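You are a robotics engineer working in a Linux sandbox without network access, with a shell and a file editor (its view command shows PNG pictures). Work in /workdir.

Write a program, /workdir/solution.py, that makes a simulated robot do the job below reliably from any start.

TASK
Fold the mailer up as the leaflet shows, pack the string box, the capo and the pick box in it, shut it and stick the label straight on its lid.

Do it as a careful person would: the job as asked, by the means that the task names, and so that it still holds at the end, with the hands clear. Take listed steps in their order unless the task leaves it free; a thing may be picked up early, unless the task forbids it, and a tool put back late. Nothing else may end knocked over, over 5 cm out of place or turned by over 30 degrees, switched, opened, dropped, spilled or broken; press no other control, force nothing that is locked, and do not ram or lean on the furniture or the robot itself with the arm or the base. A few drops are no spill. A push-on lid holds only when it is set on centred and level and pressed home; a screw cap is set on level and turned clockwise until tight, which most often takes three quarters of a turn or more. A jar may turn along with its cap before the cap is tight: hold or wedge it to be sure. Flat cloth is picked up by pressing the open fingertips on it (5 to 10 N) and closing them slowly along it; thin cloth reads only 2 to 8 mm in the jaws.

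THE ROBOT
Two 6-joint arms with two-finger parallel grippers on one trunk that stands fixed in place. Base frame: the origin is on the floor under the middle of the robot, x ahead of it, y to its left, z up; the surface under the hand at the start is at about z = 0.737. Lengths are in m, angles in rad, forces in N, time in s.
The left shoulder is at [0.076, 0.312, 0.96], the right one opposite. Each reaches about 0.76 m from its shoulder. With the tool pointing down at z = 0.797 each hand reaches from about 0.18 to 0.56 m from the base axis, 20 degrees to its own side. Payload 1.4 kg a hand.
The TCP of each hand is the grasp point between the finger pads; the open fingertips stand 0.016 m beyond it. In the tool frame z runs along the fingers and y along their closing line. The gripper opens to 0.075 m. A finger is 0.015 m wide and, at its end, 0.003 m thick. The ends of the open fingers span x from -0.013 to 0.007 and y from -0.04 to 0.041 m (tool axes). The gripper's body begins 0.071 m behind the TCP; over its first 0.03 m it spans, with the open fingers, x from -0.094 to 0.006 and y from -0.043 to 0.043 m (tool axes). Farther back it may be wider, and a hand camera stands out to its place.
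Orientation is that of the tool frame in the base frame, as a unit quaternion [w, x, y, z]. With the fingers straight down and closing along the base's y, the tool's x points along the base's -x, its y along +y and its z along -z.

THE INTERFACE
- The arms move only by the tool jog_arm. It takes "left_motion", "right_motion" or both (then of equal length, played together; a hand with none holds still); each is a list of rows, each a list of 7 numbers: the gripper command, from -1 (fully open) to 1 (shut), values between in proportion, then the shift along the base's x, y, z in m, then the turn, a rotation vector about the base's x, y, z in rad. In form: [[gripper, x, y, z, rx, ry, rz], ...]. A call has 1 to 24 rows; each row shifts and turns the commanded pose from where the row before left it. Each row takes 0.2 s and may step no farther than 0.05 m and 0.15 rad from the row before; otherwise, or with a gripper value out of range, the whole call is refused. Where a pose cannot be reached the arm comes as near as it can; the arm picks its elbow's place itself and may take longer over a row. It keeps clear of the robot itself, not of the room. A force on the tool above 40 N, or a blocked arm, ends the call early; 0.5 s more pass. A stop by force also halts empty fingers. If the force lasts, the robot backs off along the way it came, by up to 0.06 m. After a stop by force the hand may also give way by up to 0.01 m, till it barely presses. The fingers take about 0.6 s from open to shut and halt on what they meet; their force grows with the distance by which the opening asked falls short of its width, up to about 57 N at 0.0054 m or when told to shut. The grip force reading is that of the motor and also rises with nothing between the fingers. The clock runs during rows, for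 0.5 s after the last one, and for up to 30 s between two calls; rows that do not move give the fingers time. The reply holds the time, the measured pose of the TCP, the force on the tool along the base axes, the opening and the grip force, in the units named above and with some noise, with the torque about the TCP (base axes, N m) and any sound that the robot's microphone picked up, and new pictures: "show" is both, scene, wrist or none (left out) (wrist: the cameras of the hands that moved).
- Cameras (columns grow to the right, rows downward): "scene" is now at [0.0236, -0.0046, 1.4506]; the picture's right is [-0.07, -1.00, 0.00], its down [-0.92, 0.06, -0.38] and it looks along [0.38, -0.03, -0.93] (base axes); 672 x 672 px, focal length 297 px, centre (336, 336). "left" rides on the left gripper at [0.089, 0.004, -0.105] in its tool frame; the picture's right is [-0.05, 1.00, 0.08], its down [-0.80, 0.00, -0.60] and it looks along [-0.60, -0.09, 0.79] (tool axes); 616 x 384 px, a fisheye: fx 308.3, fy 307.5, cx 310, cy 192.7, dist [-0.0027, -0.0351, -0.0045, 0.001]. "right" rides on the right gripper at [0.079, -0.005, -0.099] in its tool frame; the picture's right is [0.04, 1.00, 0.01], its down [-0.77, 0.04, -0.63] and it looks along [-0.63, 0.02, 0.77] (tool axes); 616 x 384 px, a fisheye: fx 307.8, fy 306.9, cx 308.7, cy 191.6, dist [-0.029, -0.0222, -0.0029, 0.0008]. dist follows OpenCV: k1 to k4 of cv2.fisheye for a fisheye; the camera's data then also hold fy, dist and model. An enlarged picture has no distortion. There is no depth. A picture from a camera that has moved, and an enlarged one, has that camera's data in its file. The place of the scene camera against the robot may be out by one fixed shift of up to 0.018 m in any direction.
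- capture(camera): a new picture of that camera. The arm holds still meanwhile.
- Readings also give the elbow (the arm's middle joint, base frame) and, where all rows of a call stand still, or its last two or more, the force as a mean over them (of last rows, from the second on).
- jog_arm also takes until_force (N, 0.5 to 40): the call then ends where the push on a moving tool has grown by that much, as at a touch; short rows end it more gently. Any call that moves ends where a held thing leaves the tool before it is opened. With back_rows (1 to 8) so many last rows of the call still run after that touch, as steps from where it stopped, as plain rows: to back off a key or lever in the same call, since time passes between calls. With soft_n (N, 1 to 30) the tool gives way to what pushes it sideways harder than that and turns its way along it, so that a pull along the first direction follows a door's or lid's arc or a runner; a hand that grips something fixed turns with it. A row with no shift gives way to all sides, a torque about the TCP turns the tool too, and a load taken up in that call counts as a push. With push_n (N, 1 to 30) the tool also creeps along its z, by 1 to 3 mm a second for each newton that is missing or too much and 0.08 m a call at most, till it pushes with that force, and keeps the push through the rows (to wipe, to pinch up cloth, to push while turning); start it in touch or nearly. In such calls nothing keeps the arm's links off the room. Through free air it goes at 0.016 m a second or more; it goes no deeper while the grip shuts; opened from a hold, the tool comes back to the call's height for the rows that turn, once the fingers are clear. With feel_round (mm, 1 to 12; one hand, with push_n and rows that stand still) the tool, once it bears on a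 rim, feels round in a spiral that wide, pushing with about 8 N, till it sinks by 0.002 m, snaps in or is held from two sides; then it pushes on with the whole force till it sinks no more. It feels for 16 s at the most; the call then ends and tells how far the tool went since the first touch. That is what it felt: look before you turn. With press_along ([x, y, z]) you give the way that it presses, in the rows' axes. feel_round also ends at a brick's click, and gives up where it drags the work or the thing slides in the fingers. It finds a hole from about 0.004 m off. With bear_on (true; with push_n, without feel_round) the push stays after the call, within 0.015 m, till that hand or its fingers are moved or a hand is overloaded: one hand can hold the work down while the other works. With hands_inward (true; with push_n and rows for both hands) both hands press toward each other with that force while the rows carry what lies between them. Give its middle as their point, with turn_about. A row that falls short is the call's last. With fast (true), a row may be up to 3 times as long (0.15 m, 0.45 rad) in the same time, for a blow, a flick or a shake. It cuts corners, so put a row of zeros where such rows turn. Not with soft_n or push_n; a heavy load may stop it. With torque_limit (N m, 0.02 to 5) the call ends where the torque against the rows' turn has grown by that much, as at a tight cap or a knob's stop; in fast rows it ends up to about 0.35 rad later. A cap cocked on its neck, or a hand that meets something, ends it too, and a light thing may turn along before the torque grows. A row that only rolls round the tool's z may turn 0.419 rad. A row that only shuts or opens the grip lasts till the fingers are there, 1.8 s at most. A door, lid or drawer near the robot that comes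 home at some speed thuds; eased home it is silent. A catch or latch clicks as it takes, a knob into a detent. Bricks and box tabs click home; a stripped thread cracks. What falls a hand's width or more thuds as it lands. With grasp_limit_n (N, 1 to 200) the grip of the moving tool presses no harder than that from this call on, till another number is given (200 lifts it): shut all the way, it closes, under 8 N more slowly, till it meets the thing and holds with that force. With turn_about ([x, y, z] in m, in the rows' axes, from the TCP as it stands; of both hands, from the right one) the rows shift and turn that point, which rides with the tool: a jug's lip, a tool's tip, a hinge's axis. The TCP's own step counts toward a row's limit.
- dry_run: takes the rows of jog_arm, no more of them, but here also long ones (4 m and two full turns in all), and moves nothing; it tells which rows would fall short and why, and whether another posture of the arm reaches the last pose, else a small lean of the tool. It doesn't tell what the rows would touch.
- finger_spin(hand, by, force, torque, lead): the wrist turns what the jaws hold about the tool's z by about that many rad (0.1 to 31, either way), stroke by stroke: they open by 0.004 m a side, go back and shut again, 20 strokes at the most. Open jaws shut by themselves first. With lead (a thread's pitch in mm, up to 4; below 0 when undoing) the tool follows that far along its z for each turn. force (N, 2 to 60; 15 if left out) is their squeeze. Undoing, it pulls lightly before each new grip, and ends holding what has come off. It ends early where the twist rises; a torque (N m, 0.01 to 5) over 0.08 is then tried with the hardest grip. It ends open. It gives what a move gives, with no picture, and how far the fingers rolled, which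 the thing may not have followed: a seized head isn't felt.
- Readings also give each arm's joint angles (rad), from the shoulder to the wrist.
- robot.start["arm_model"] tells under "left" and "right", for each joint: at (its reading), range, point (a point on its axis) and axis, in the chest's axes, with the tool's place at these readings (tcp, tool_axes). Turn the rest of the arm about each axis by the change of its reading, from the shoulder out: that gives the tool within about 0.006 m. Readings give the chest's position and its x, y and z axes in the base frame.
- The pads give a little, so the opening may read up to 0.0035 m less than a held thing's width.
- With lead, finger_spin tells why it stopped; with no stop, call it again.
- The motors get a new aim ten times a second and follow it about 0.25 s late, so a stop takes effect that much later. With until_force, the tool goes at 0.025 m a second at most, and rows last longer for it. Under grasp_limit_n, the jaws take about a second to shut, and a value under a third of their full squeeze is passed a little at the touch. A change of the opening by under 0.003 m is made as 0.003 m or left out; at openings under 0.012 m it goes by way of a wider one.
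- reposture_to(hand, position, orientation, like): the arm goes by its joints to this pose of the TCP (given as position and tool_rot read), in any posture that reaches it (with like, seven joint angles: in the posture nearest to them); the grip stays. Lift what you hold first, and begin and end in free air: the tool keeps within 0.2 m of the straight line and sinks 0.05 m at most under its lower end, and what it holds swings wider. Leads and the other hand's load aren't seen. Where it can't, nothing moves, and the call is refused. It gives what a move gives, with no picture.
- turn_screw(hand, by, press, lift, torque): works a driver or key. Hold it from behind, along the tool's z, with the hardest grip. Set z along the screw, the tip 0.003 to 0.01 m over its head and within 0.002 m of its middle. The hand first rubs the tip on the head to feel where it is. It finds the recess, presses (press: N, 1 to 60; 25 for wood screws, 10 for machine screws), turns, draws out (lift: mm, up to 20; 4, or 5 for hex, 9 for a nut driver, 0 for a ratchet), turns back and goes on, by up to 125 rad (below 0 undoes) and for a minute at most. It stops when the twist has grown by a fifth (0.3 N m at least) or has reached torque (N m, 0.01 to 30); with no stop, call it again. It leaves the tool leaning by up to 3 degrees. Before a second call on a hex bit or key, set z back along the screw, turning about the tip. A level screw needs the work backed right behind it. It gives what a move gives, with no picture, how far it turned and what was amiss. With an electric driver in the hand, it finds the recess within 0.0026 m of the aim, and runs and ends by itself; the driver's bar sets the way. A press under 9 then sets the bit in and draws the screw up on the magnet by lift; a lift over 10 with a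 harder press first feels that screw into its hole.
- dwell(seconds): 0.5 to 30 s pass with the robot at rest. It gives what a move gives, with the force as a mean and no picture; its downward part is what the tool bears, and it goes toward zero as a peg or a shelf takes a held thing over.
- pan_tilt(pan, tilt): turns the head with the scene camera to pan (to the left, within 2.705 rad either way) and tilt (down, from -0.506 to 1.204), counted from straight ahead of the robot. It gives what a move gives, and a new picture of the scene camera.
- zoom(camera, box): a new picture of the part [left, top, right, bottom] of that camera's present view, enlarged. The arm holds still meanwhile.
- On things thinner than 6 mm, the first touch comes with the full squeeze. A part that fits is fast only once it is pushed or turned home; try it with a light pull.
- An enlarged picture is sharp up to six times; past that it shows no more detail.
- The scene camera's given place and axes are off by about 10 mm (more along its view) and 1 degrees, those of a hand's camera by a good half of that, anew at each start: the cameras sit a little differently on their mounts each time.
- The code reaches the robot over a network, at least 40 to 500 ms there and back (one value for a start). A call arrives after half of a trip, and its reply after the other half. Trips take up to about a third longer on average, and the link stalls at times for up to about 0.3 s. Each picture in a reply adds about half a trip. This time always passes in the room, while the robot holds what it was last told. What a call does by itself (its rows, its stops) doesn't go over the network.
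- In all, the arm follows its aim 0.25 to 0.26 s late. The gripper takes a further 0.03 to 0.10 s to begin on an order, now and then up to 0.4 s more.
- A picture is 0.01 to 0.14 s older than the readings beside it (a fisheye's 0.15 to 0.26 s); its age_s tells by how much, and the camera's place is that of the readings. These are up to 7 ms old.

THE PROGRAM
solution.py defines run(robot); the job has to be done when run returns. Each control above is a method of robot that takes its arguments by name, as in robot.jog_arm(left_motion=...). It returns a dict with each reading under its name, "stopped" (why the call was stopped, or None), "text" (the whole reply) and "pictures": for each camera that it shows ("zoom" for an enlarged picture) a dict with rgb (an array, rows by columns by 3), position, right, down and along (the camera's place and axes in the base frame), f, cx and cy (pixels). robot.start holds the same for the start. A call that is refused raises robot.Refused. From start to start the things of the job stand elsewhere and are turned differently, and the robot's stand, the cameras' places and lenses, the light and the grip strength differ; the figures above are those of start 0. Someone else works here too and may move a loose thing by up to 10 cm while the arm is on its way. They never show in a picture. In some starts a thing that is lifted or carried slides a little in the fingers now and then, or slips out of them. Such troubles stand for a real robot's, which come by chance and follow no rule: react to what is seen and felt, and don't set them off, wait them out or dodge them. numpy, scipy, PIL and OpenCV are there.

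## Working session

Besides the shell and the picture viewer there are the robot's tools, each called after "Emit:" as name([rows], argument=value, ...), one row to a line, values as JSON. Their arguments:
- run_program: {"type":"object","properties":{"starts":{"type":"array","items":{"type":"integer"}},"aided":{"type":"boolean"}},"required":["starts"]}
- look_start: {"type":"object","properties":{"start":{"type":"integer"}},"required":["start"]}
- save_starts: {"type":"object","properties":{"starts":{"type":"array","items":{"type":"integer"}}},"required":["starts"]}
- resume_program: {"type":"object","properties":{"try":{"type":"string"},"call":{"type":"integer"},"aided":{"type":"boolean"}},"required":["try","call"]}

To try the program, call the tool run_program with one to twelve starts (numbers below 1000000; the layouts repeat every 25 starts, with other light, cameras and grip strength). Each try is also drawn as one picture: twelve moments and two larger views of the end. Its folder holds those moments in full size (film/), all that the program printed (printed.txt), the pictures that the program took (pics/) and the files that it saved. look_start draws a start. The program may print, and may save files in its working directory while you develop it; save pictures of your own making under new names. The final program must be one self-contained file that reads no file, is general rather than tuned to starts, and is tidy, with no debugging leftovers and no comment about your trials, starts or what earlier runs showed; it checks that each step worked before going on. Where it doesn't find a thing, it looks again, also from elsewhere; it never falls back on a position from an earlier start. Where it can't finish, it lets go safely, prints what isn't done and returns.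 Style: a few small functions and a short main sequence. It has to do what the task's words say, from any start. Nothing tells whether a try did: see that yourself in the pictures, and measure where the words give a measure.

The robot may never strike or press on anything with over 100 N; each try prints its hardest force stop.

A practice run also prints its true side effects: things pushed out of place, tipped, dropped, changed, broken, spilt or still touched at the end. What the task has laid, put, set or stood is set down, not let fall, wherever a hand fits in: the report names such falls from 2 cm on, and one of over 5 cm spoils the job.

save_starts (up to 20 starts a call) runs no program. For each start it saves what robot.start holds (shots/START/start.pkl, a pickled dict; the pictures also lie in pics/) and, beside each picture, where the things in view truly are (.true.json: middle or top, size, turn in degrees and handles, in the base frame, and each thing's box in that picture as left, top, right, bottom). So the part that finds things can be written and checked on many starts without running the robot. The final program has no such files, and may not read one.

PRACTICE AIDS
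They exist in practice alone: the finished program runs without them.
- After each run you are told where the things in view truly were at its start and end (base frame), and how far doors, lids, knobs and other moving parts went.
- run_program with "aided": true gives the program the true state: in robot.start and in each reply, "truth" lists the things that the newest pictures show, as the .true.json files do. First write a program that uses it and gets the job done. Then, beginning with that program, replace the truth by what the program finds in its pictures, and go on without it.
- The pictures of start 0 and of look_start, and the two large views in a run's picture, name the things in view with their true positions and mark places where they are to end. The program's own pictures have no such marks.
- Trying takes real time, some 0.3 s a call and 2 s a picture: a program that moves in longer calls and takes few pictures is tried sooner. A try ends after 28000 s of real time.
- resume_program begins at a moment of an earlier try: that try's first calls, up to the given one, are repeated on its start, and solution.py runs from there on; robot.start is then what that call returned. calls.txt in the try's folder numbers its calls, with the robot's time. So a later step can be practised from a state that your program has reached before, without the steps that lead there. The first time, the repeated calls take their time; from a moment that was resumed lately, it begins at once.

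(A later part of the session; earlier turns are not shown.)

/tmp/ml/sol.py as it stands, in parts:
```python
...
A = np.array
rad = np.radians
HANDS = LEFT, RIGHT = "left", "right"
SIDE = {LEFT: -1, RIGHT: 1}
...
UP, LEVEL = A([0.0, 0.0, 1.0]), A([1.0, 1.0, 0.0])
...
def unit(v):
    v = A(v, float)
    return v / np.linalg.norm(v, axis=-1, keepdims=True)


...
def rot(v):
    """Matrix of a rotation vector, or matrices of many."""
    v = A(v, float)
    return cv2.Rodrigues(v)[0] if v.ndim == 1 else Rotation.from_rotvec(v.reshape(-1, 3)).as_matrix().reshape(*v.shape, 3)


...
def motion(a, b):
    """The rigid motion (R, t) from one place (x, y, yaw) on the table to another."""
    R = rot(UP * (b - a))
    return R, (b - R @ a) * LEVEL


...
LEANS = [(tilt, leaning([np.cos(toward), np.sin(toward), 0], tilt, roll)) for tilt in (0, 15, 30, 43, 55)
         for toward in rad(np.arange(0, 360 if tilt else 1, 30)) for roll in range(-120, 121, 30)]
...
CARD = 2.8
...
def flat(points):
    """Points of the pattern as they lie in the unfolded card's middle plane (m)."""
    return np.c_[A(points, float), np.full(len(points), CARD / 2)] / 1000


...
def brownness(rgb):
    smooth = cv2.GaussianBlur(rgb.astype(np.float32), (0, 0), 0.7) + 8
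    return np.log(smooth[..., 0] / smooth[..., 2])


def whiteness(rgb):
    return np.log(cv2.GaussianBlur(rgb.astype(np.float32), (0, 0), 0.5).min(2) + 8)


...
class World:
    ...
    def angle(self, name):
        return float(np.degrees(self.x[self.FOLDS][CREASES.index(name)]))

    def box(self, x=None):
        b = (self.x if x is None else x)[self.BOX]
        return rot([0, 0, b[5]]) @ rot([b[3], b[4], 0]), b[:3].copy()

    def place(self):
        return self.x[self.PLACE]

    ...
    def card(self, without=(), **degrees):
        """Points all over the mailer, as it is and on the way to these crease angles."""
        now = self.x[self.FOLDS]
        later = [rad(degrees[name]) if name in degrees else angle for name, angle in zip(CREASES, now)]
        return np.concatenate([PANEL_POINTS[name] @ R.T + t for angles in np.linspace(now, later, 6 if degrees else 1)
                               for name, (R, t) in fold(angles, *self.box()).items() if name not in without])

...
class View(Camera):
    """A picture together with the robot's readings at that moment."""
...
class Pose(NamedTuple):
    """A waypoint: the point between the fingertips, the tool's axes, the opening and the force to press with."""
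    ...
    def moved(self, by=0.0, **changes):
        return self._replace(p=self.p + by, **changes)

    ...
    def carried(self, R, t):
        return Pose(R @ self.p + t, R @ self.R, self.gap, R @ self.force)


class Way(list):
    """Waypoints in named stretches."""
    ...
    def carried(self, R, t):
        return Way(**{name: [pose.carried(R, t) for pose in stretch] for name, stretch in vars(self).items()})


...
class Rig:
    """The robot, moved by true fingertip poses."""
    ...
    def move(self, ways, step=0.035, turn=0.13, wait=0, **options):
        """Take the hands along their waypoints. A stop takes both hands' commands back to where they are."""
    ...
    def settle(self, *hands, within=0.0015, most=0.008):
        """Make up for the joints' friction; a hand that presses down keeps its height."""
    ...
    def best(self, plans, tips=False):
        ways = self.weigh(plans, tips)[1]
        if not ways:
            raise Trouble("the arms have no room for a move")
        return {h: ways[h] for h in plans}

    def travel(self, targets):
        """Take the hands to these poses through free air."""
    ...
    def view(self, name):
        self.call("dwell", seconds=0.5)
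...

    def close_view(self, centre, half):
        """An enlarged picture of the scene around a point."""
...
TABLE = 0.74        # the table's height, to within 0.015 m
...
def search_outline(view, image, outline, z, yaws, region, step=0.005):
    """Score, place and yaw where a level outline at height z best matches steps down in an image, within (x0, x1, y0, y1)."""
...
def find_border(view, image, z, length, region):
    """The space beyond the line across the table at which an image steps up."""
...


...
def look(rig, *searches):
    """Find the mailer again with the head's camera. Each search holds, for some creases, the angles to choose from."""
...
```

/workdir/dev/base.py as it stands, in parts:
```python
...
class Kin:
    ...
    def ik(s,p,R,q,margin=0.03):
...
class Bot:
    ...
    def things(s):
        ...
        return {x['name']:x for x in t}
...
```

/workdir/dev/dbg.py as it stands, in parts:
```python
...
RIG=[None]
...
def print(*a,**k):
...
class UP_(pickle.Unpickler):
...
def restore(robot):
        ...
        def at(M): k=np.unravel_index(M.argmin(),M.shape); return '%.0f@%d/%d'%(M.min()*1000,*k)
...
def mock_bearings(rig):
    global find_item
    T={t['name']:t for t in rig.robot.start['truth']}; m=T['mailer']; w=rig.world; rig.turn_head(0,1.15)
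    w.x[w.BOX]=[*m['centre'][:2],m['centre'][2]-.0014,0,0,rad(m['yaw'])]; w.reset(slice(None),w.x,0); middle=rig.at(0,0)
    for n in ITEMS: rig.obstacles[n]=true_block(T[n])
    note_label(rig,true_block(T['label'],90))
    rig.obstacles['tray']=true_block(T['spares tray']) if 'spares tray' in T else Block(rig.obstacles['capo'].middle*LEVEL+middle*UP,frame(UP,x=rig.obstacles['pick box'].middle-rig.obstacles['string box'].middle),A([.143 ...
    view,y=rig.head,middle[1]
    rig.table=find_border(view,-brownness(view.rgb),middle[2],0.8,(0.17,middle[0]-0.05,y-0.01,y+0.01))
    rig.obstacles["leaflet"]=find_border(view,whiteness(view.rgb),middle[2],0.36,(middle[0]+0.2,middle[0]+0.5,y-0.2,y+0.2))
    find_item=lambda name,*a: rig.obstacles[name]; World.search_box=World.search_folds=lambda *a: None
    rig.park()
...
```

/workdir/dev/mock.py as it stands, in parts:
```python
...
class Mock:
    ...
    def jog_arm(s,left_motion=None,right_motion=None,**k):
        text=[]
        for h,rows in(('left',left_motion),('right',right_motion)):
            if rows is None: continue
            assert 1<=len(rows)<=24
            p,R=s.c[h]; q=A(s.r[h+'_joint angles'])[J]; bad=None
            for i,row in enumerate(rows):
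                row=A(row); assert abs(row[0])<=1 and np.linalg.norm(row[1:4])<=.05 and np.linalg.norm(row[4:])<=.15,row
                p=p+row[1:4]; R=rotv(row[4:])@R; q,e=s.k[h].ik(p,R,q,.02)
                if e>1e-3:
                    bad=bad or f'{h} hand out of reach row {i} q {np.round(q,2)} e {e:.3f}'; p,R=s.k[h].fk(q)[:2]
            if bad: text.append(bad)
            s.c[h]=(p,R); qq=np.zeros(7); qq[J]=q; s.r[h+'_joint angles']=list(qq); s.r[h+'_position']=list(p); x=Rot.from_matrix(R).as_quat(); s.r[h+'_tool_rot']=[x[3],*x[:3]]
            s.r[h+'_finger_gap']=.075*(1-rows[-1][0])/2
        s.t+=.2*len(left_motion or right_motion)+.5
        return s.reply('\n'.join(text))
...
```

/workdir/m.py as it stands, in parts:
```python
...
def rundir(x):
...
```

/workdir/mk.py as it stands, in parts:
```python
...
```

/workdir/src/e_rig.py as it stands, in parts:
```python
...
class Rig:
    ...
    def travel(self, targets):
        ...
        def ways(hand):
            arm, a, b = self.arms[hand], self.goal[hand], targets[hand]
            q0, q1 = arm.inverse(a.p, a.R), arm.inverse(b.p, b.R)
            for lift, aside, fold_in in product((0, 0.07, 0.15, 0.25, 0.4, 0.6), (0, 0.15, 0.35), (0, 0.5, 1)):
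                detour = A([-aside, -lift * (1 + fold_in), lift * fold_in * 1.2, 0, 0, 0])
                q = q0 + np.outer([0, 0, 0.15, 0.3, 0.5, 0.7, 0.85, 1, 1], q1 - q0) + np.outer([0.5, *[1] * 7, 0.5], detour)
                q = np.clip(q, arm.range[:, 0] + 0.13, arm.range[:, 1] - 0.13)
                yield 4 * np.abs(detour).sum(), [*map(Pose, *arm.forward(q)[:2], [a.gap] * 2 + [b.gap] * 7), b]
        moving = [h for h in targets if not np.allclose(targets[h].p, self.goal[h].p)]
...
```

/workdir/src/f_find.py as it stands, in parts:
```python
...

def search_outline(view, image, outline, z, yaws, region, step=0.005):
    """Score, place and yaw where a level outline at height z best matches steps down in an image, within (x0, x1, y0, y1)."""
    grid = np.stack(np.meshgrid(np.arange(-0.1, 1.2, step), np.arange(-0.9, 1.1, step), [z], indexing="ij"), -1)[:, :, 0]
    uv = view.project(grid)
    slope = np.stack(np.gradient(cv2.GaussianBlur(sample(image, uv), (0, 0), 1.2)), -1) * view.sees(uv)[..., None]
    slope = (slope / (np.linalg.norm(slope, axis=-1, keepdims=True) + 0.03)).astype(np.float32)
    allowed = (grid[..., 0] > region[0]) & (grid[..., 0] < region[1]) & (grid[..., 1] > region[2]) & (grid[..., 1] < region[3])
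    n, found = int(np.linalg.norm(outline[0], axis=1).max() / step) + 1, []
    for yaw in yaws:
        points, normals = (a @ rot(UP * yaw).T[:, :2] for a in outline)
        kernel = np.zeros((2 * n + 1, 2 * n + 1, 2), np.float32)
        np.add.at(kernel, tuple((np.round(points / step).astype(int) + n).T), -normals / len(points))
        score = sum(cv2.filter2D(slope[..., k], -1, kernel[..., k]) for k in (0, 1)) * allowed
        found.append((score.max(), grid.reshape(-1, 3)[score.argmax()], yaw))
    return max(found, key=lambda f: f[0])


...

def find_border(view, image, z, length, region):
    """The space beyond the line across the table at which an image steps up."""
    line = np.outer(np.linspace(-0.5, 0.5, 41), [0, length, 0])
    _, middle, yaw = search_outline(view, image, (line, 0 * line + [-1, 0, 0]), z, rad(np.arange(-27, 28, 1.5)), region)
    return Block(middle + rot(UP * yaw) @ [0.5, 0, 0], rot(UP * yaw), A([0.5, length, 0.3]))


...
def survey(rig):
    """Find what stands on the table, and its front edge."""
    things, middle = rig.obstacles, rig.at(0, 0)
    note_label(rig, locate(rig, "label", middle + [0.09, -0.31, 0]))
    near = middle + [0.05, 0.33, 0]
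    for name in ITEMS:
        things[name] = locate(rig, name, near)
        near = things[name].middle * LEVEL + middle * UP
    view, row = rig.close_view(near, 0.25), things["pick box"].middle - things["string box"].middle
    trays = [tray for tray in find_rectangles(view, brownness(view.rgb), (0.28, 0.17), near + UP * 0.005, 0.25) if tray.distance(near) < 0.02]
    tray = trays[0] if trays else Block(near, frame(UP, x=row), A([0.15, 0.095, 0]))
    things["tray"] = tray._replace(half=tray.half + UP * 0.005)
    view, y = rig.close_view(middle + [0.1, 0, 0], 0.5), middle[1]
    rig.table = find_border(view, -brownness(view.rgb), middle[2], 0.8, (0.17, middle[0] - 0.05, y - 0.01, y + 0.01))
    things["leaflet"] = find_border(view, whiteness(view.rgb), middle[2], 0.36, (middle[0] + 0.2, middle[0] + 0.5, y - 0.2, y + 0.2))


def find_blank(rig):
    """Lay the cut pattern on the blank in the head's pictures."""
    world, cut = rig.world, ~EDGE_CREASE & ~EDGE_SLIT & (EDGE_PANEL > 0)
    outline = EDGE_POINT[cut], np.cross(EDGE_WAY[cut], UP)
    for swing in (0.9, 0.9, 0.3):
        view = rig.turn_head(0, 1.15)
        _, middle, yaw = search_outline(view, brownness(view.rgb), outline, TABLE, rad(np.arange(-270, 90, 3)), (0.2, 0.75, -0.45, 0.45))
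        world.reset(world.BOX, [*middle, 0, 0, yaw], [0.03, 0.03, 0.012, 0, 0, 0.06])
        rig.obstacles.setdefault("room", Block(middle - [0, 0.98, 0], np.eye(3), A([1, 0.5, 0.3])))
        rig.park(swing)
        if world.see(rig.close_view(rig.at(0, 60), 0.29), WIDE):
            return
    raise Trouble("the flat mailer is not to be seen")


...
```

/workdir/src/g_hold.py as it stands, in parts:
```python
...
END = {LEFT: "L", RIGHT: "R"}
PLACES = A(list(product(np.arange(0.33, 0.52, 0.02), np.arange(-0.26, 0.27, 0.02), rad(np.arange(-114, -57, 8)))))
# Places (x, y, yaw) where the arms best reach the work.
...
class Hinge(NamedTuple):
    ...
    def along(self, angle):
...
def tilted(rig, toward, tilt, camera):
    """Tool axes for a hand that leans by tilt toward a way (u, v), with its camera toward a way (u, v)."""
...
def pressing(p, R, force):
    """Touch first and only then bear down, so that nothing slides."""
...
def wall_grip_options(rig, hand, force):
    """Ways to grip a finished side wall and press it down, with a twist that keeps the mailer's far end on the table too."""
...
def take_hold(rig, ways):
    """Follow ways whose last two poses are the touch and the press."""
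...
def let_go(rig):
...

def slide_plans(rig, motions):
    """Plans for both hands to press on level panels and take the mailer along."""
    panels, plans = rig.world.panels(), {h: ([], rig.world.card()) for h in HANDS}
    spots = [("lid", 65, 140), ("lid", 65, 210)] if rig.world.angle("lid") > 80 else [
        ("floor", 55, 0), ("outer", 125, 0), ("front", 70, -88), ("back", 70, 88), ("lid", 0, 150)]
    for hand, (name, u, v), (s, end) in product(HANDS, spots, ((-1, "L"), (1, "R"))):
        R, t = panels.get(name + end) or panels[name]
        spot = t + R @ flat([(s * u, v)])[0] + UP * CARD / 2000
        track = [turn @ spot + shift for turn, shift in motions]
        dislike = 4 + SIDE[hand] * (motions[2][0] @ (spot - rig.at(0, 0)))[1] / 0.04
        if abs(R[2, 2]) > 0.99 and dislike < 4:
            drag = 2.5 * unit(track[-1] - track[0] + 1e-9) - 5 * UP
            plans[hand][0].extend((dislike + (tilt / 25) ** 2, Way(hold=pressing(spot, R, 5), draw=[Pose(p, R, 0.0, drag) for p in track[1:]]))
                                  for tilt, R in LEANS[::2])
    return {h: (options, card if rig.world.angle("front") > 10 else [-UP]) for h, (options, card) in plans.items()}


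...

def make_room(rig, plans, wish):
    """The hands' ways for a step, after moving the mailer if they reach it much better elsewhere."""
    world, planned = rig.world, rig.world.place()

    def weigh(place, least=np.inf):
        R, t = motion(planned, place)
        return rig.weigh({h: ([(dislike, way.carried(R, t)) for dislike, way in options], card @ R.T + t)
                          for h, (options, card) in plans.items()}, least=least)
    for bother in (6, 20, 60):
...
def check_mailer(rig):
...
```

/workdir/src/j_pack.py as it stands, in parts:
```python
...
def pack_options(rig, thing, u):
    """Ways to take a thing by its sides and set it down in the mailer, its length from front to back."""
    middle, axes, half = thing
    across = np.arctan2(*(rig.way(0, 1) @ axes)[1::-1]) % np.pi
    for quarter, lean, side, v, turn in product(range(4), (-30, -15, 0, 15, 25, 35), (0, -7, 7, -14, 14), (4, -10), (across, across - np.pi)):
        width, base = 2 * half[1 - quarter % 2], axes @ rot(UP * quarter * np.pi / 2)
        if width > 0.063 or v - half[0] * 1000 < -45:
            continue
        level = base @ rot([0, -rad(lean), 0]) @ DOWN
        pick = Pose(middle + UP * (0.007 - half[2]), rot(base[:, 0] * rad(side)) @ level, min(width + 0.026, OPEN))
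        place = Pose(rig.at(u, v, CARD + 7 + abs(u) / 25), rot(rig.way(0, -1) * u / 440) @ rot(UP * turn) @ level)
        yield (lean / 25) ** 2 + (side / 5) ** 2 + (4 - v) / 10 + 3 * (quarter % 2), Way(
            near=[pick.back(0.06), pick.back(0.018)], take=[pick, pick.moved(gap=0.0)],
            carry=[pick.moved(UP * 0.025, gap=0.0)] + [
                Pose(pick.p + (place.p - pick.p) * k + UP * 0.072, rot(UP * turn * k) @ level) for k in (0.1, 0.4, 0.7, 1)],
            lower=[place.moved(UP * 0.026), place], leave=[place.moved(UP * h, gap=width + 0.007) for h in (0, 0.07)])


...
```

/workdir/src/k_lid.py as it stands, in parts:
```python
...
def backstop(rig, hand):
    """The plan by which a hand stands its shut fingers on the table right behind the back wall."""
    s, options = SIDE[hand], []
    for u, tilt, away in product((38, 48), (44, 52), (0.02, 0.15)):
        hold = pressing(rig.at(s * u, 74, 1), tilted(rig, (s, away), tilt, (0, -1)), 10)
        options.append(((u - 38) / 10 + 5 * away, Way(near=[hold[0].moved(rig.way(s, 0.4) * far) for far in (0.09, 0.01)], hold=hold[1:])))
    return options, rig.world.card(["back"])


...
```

```bash
cd /workdir; cat > dev/off.py <<'E'
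"""offline: load src + dbg, restore a mark, load a picture as a View"""
import sys,glob,json,pickle,zlib,base64,os
sys.path.insert(0,'/workdir'); sys.path.insert(0,'/workdir/dev')
from PIL import Image
from m import rundir
from mock import Mock
exec(compile(''.join(open(f).read()+'\n' for f in sorted(glob.glob('/workdir/src/*.py')))+open('/workdir/dev/dbg.py').read(),'all','exec'))
def load(run,name):
    global STATE
    d=rundir(run) if run!='mock' else '/tmp/mock'
    STATE=base64.b64encode(zlib.compress(open(f'{d}/mark_{name}.pkl','rb').read())); r=restore(Mock(int(d.split('start')[-1])%25 if run!='mock' else 13)); r.offline=1; return r
def picture(rig,run,pic):
    f=glob.glob(f'{rundir(run)}/pics/{pic}*.png')[0]; d=json.load(open(f[:-3]+'json')); d['rgb']=A(Image.open(f).convert('RGB'))
    n=f[:-4].split('_')[-1]; return View(d,'scene' if n=='zoom' else n,rig.now,rig.arms)
def mockrig(n):
    rig=RIG[0]=Rig(Mock(n)); rig.stage=''; mock_bearings(rig); return rig
E
python3 - <<'E'
exec(open('/workdir/dev/off.py').read())
yaw=lambda b:np.degrees(np.arctan2(b.axes[1,0],b.axes[0,0]))
for n in range(25):
    r=mockrig(n); t=r.table; d=lambda p:((p-t.middle)@t.axes[:,0]+.5)*1000; o=r.obstacles
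    builtins.print(n,'yaw edge %.0f label %.0f leaf %.0f'%(yaw(t),yaw(o['label']),yaw(o['leaflet'])),'dist box %.0f label %.0f capo %.0f leaf %.0f'%tuple(d(p) for p in(r.at(0,0),o['label'].middle,o['capo'].middle,o['leaflet'].middle-o['leaflet'].axes[:,0]*.5)),'lat',A([(o[k].middle-r.at(0,0))@t.axes[:,1]*1000 for k in('label','capo')]).round(),'yaw %.0f'%np.degrees(r.world.place()[2]))
E
```

```text
0 yaw edge 4 label 7 leaf 4 dist box 180 label 243 capo 270 leaf 501 lat [-260.  401.] yaw -34
1 yaw edge 10 label 4 leaf 13 dist box 154 label 260 capo 261 leaf 512 lat [-257.  388.] yaw 36
2 yaw edge 12 label 9 leaf 0 dist box 148 label 222 capo 243 leaf 519 lat [-342.  301.] yaw -66
3 yaw edge 13 label 10 leaf 9 dist box 188 label 240 capo 231 leaf 636 lat [-304.  326.] yaw -94
4 yaw edge -13 label -18 leaf -18 dist box 218 label 222 capo 255 leaf 522 lat [-287.  341.] yaw -73
5 yaw edge 6 label 3 leaf 7 dist box 139 label 224 capo 226 leaf 519 lat [-343.  289.] yaw 159
6 yaw edge -10 label -7 leaf -21 dist box 164 label 224 capo 240 leaf 533 lat [-325.  374.] yaw -131
7 yaw edge 2 label -1 leaf -23 dist box 99 label 230 capo 254 leaf 454 lat [-261.  358.] yaw -88
8 yaw edge 7 label 4 leaf 6 dist box 143 label 243 capo 241 leaf 505 lat [-307.  298.] yaw -115
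9 yaw edge -2 label -1 leaf 0 dist box 159 label 258 capo 259 leaf 494 lat [-316.  394.] yaw -94
10 yaw edge -7 label -6 leaf -10 dist box 144 label 210 capo 235 leaf 521 lat [-325.  374.] yaw -59
11 yaw edge -13 label -12 leaf -20 dist box 166 label 257 capo 237 leaf 525 lat [-316.  359.] yaw -84
12 yaw edge 7 label 5 leaf -2 dist box 197 label 246 capo 245 leaf 496 lat [-310.  381.] yaw -69
13 yaw edge 15 label 16 leaf -27 dist box 160 label 235 capo 261 leaf 337 lat [-390.  299.] yaw -89
14 yaw edge 6 label 6 leaf -21 dist box 131 label 256 capo 244 leaf 314 lat [-326.  357.] yaw -103
15 yaw edge 7 label 7 leaf 7 dist box 210 label 241 capo 250 leaf 511 lat [-340.  318.] yaw -52
16 yaw edge 6 label 9 leaf 2 dist box 191 label 258 capo 270 leaf 489 lat [-277.  402.] yaw -65
17 yaw edge 0 label -1 leaf 3 dist box 127 label 222 capo 223 leaf 510 lat [-243.  352.] yaw -92
18 yaw edge -13 label -11 leaf -15 dist box 188 label 228 capo 240 leaf 507 lat [-289.  363.] yaw -65
19 yaw edge 10 label 12 leaf 6 dist box 187 label 225 capo 271 leaf 511 lat [-304.  377.] yaw -76
20 yaw edge -4 label -7 leaf -15 dist box 170 label 205 capo 224 leaf 648 lat [-341.  330.] yaw -136
21 yaw edge -6 label -10 leaf -2 dist box 163 label 231 capo 252 leaf 512 lat [-265.  383.] yaw -47
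22 yaw edge 15 label 12 leaf 21 dist box 103 label 224 capo 386 leaf 516 lat [-319.  386.] yaw -62
23 yaw edge -9 label -13 leaf -7 dist box 188 label 208 capo 241 leaf 535 lat [-301.  334.] yaw -119
24 yaw edge -2 label -3 leaf 13 dist box 208 label 224 capo 235 leaf 689 lat [-391.  302.] yaw -178
```

```bash
cd /workdir && cat > ed.py <<'E'
import glob
def sub(f,a,b):
    f=glob.glob(f'/workdir/src/{f}*')[0] if '/' not in f else '/workdir/'+f
    s=open(f).read(); assert s.count(a)==1,(f,a[:60],s.count(a)); open(f,'w').write(s.replace(a,b))
E
python3 - <<'E'
from ed import sub
sub('f_','''def find_border(view, image, z, length, region):
    """The space beyond the line across the table at which an image steps up."""''','''def find_border(view, image, length, near, within, yaws):
    """The space beyond the line across the table, near a point, at which an image steps up."""''')
sub('f_','''(line, 0 * line + [-1, 0, 0]), z, rad(np.arange(-27, 28, 1.5)), region)''','''(line, 0 * line + [-1, 0, 0]), near, within, yaws)''')
sub('f_','''def search_outline(view, image, outline, z, yaws, region, step=0.005):
    """Score, place and yaw where a level outline at height z best matches steps down in an image, within (x0, x1, y0, y1)."""
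    grid = np.stack(np.meshgrid(np.arange(-0.1, 1.2, step), np.arange(-0.9, 1.1, step), [z], indexing="ij"), -1)[:, :, 0]''','''def search_outline(view, image, outline, near, within, yaws, step=0.005):
    """Score, place and yaw where a level outline, within (x, y) of a point, best matches steps down in an image."""
    grid = np.stack(np.meshgrid(np.arange(-0.1, 1.2, step), np.arange(-0.9, 1.1, step), near[2:], indexing="ij"), -1)[:, :, 0]''')
sub('f_','''    allowed = (grid[..., 0] > region[0]) & (grid[..., 0] < region[1]) & (grid[..., 1] > region[2]) & (grid[..., 1] < region[3])
''','''    allowed = (np.abs(grid - near)[..., :2] < within).all(-1)
''')
sub('f_','''    view, y = rig.close_view(middle + [0.1, 0, 0], 0.5), middle[1]
    rig.table = find_border(view, -brownness(view.rgb), middle[2], 0.8, (0.17, middle[0] - 0.05, y - 0.01, y + 0.01))
    things["leaflet"] = find_border(view, whiteness(view.rgb), middle[2], 0.36, (middle[0] + 0.2, middle[0] + 0.5, y - 0.2, y + 0.2))
''','''    view, ahead = rig.close_view(middle + [0.1, 0, 0], 0.5), things["label"].axes[:, 0]
    yaws = np.arcsin(ahead[1]) + rad(np.arange(-6, 7, 1.5))
    rig.table = find_border(view, -brownness(view.rgb), 0.8, middle - [0.17, 0, 0], (0.11, 0.01), yaws)
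    things["leaflet"] = find_border(view, whiteness(view.rgb), 0.36, rig.table.middle, (0.04, 0.08), yaws)
''')
sub('f_','''outline, TABLE, rad(np.arange(-270, 90, 3)), (0.2, 0.75, -0.45, 0.45))''','''outline, A([0.47, 0, TABLE]), (0.28, 0.45), rad(np.arange(-270, 90, 3)))''')
sub('dev/dbg.py','''    view,y=rig.head,middle[1]
    rig.table=find_border(view,-brownness(view.rgb),middle[2],0.8,(0.17,middle[0]-0.05,y-0.01,y+0.01))
    rig.obstacles["leaflet"]=find_border(view,whiteness(view.rgb),middle[2],0.36,(middle[0]+0.2,middle[0]+0.5,y-0.2,y+0.2))
''','''    view=rig.head; yaws=np.arcsin(rig.obstacles['label'].axes[1,0])+rad(np.arange(-6,7,1.5))
    rig.table=find_border(view,-brownness(view.rgb),.8,middle-[.17,0,0],(.11,.01),yaws)
    rig.obstacles["leaflet"]=find_border(view,whiteness(view.rgb),.36,rig.table.middle,(.04,.08),yaws)
''')
sub('e_','''                q = q0 + np.outer([0, 0, 0.15, 0.3, 0.5, 0.7, 0.85, 1, 1], q1 - q0) + np.outer([0.5, *[1] * 7, 0.5], detour)
                q = np.clip(q, arm.range[:, 0] + 0.13, arm.range[:, 1] - 0.13)
''','''                q = np.clip(line + np.outer([0.5, *[1] * 7, 0.5], detour),
                            np.minimum(line, arm.range[:, 0] + 0.15), np.maximum(line, arm.range[:, 1] - 0.15))
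''')
sub('e_','''            for lift, aside, fold_in in product(''','''            line = q0 + np.outer([0, 0, 0.15, 0.3, 0.5, 0.7, 0.85, 1, 1], q1 - q0)
            for lift, aside, fold_in in product(''')
sub('dev/mock.py','ik(p,R,q,.02)','ik(p,R,q,.004)')
sub('g_','rad(np.arange(-114, -57, 8))','rad(np.arange(-130, -49, 8))')
sub('j_','''rot(UP * turn * k) @ level) for k in (0.1, 0.4, 0.7, 1)]''','''rot(UP * turn * k ** 2) @ level) for k in (0.1, 0.5, 0.78, 1)]''')
E
./mk.py all; S=21 ./mo all | head -20 | cut -c1-200;  S=24 ./mo all | grep -A3 -B3 "!" | cut -c1-200
```

```text
2   bearings (0.440 0.008 -47) err [0 0 0] 
2   table [275.    0.  737.6] leaflet [795.   30.  737.6]
2 - raising the front wall 0 t=4
2   MOVE to (0.490 0.060 -74) crowd [0.  0.  0.  0.  0.8]
2   best 3 l[-125    0   21] t0@-180 c@-73 | r[125   0  21] t0@-180 c@-13
8   no room
8    why l 1 cost inf d3.8 slack 579@17/2 table 7@13/5 robot -55@14/25 card 20@20/3 | [ -45 -202   50] t41@-114 c@131
8    why l 21 cost inf d1.2 slack 553@18/5 table 7@13/5 robot -55@14/25 card 19@20/3 | [ -45 -202   50] t41@-114 c@131
8    why r 1331 cost 0.4 d0.4 slack 669@0/3 table 12@1/2 card 10@1/2 | [ 76 -96   0] t0@-180 c@14
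8    why r 1326 cost 0.4 d0.4 slack 626@0/3 table 12@1/2 card 10@1/3 | [ 76 -96   0] t0@-180 c@-136
8 raising the front wall: the right hand cannot reach [0.524, -0.06, 0.738]
11 - raising the front wall 1 t=24
11   plan 1 1s l[-134  -82   25] t6@-180 c@-90 | r[ 20 -48  21] t15@-46 c@-107
34 - raising the front wall 2 t=63
34   plan 0 1s l[ -19 -105   60] t40@-141 c@165 | r[40 10 21] t30@-16 c@-106
59 - raising the back wall 0 t=93
59   plan 0 1s l[-134   82   25] t6@-180 c@-90 | r[20 48 21] t30@-46 c@-12
82 - raising the back wall 1 t=134
82   plan 6 5s l[-160  197   40] t54@-149 c@-71 | r[  0 -15  21] t30@-106 c@-169
96 - raising the back wall 2 t=160
```

```bash
cd /workdir && python3 - <<'E'
from ed import sub
s=open('src/g_hold.py').read(); a=s.index('def slide_plans'); b=s.index('def make_room')
open('src/g_hold.py','w').write(s[:a]+'''def slide_options(rig, hand, motions):
    """Ways for a hand to press on a level panel on its own side and take that along."""
    panels = rig.world.panels()
    spots = [("lid", 65, 140), ("lid", 65, 210)] if rig.world.angle("lid") > 80 else [
        ("floor", 55, 0), ("outer", 125, 0), ("front", 70, -88), ("back", 70, 88), ("lid", 40, 150)]
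    for (name, u, v), end in product(spots, HANDS):
        R, t = panels.get(name + END[end]) or panels[name]
        spot = t + R @ flat([(SIDE[end] * u, v)])[0] + UP * CARD / 2000
        track = [turn @ spot + shift for turn, shift in motions]
        aside, drag = -SIDE[hand] * (motions[2][0] @ (spot - rig.at(0, 0)))[1], 2.5 * unit(track[-1] - spot + 1e-9) - 5 * UP
        for tilt, R in LEANS[::2] if abs(R[2, 2]) > 0.99 and aside > 0 else []:
            yield 5 - aside / 0.04 + (tilt / 25) ** 2, Way(
                hold=pressing(spot, R, 5), draw=[Pose(p, R, 0.0, drag) for p in track[1:]], leave=pressing(track[-1], R, 0)[1::-1])


def move_mailer(rig, goal):
    """Take the mailer over the table: by a finished side wall if it is open and has one, else under both hands."""
    world = rig.world
    motions = [motion(world.place(), place) for place in np.linspace(world.place(), goal, 5)]
    if world.angle("outerL") > 80 > world.angle("lid"):
        plans = [{h: ([(dislike, Way(hold=way, draw=[way[-1].carried(*m) for m in motions[1:]], leave=way.carried(*motions[-1])[-2::-1]))
                       for dislike, way in wall_grip_options(rig, h, 0.5)], [-UP])} for h in HANDS if world.angle("outer" + END[h]) > 80]
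        ways = rig.best(min(plans, key=lambda plan: rig.weigh(plan)[0]))
    else:
        ways = rig.best({h: (list(slide_options(rig, h, motions)), world.card()) for h in HANDS})
    rig.travel({h: way[0] for h, way in ways.items()})
    check_mailer(rig)
    take_hold(rig, {h: way.hold for h, way in ways.items()})
    rig.exits = {}
    rig.move({h: way.draw for h, way in ways.items()}, step=0.012, turn=0.08)
    rig.settle(*ways, within=0.004, most=0.025)
    world.x[world.PLACE], rig.exits = goal, {h: way.leave for h, way in ways.items()}
    let_go(rig)
    look(rig)


'''+s[b:])
sub('k_','''    for u, tilt, away in product((38, 48), (44, 52), (0.02, 0.15)):
        hold = pressing(rig.at(s * u, 74, 1), tilted(rig, (s, away), tilt, (0, -1)), 10)
        options.append(((u - 38) / 10 + 5 * away, Way(near=[hold[0].moved(rig.way(s, 0.4) * far) for far in (0.09, 0.01)], hold=hold[1:])))''',
'''    for u, tilt, away, far in product((38, 48), (44, 52), (0.02, 0.15), ((0.08, 0.035, 0), (0.045, 0.025, 0.05), (0, 0.02, 0.07))):
        hold = pressing(rig.at(s * u, 74, 1), tilted(rig, (s, away), tilt, (0, -1)), 10)
        near = [hold[0].moved(rig.world.box()[0] @ (A(far) * [s, 1, 1])), hold[0].moved(rig.way(s, 0.4) * 0.01)]
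        options.append(((u - 38) / 10 + 5 * away + 30 * far[2], Way(near=near, hold=hold[1:])))''')
E
./mk.py all; time ./allmock; for i in $(seq 0 24); do echo $i $(grep -c MOVE /tmp/ml/$i.txt) $(tail -1 /tmp/ml/$i.txt | cut -c11-22) $(grep -E " (plan|best) [0-9]{2,}" /tmp/ml/$i.txt | awk '$3>14{print $3}'); done; grep -E "^[0-9]+ [a-zE]|!" /tmp/ml/*.txt | grep -v "END ok" | cut -c1-150
```

```text
0 9 484 t 883.1
1 9 483 t 862.4 20
2 9 469 t 848.2
3 4 428 t 764.0 15
4 6 374 t 674.1 46 15 16
5 12 507 t 909.4
6 6 349 t 624.2 24 17
7 7 448 t 804.5
8 9 477 t 866.5
9 5 430 t 778.1 20
10 6 452 t 832.6 23
11 6 447 t 825.9
12 7 454 t 799.1
13 3 292 t 524.6 24
14 6 448 t 816.4 20
15 7 455 t 834.0 15 15
16 5 440 t 792.3 21
17 15 521 t 959.4 26 31
18 2 314 t 539.7 19 43 41
19 6 442 t 801.0 17
20 9 471 t 848.2 38
21 7 458 t 816.2 26 32 31
22 7 451 t 805.5 15
23 10 482 t 874.5 31 56 19
24 13 509 t 919.0
/tmp/ml/13.txt:277 packing the string box: the arms have no room for a move
/tmp/ml/13.txt:280 packing the string box: the arms have no room for a move
/tmp/ml/13.txt:283 packing the string box: the arms have no room for a move
/tmp/ml/13.txt:286 packing the string box: the arms have no room for a move
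/tmp/ml/13.txt:289 packing the string box: the arms have no room for a move
/tmp/ml/13.txt:292 ERROR FAILED packing the string box: Trouble('packing the string box does not work') [('pack', 1693), ('persist', 1327)]
/tmp/ml/13.txt:292 END FAILED packing the string box: Trouble('packing the string box does not work') t=525 real 25 cpu 25
/tmp/ml/18.txt:294 packing the capo: the arms have no room for a move
/tmp/ml/18.txt:298 packing the capo: the arms have no room for a move
/tmp/ml/18.txt:302 packing the capo: the arms have no room for a move
/tmp/ml/18.txt:306 packing the capo: the arms have no room for a move
/tmp/ml/18.txt:310 packing the capo: the arms have no room for a move
/tmp/ml/18.txt:314 ERROR FAILED packing the capo: Trouble('packing the capo does not work') [('pack', 1693), ('persist', 1327)]
/tmp/ml/18.txt:314 END FAILED packing the capo: Trouble('packing the capo does not work') t=540 real 22 cpu 22
/tmp/ml/23.txt:348 folding the lid's right wing: the arms have no room for a move
/tmp/ml/4.txt:362 folding the lid's left wing: there is no room for the arms to do it
/tmp/ml/4.txt:365 folding the lid's left wing: there is no room for the arms to do it
/tmp/ml/4.txt:368 folding the lid's left wing: there is no room for the arms to do it
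/tmp/ml/4.txt:371 folding the lid's left wing: there is no room for the arms to do it
/tmp/ml/4.txt:374 ERROR FAILED folding the lid's flaps: Trouble("folding the lid's left wing does not work") [('fold_lid_flaps', 1761), ('fold_flap', 
/tmp/ml/4.txt:374 END FAILED folding the lid's flaps: Trouble("folding the lid's left wing does not work") t=674 real 38 cpu 38
/tmp/ml/6.txt:334 packing the capo: the arms have no room for a move
/tmp/ml/6.txt:337 packing the capo: the arms have no room for a move
/tmp/ml/6.txt:340 packing the capo: the arms have no room for a move
/tmp/ml/6.txt:343 packing the capo: the arms have no room for a move
/tmp/ml/6.txt:346 packing the capo: the arms have no room for a move
/tmp/ml/6.txt:349 ERROR FAILED packing the capo: Trouble('packing the capo does not work') [('pack', 1693), ('persist', 1327)]
/tmp/ml/6.txt:349 END FAILED packing the capo: Trouble('packing the capo does not work') t=624 real 34 cpu 34
real	7m5.089s
user	13m25.297s
sys	0m23.901s
```

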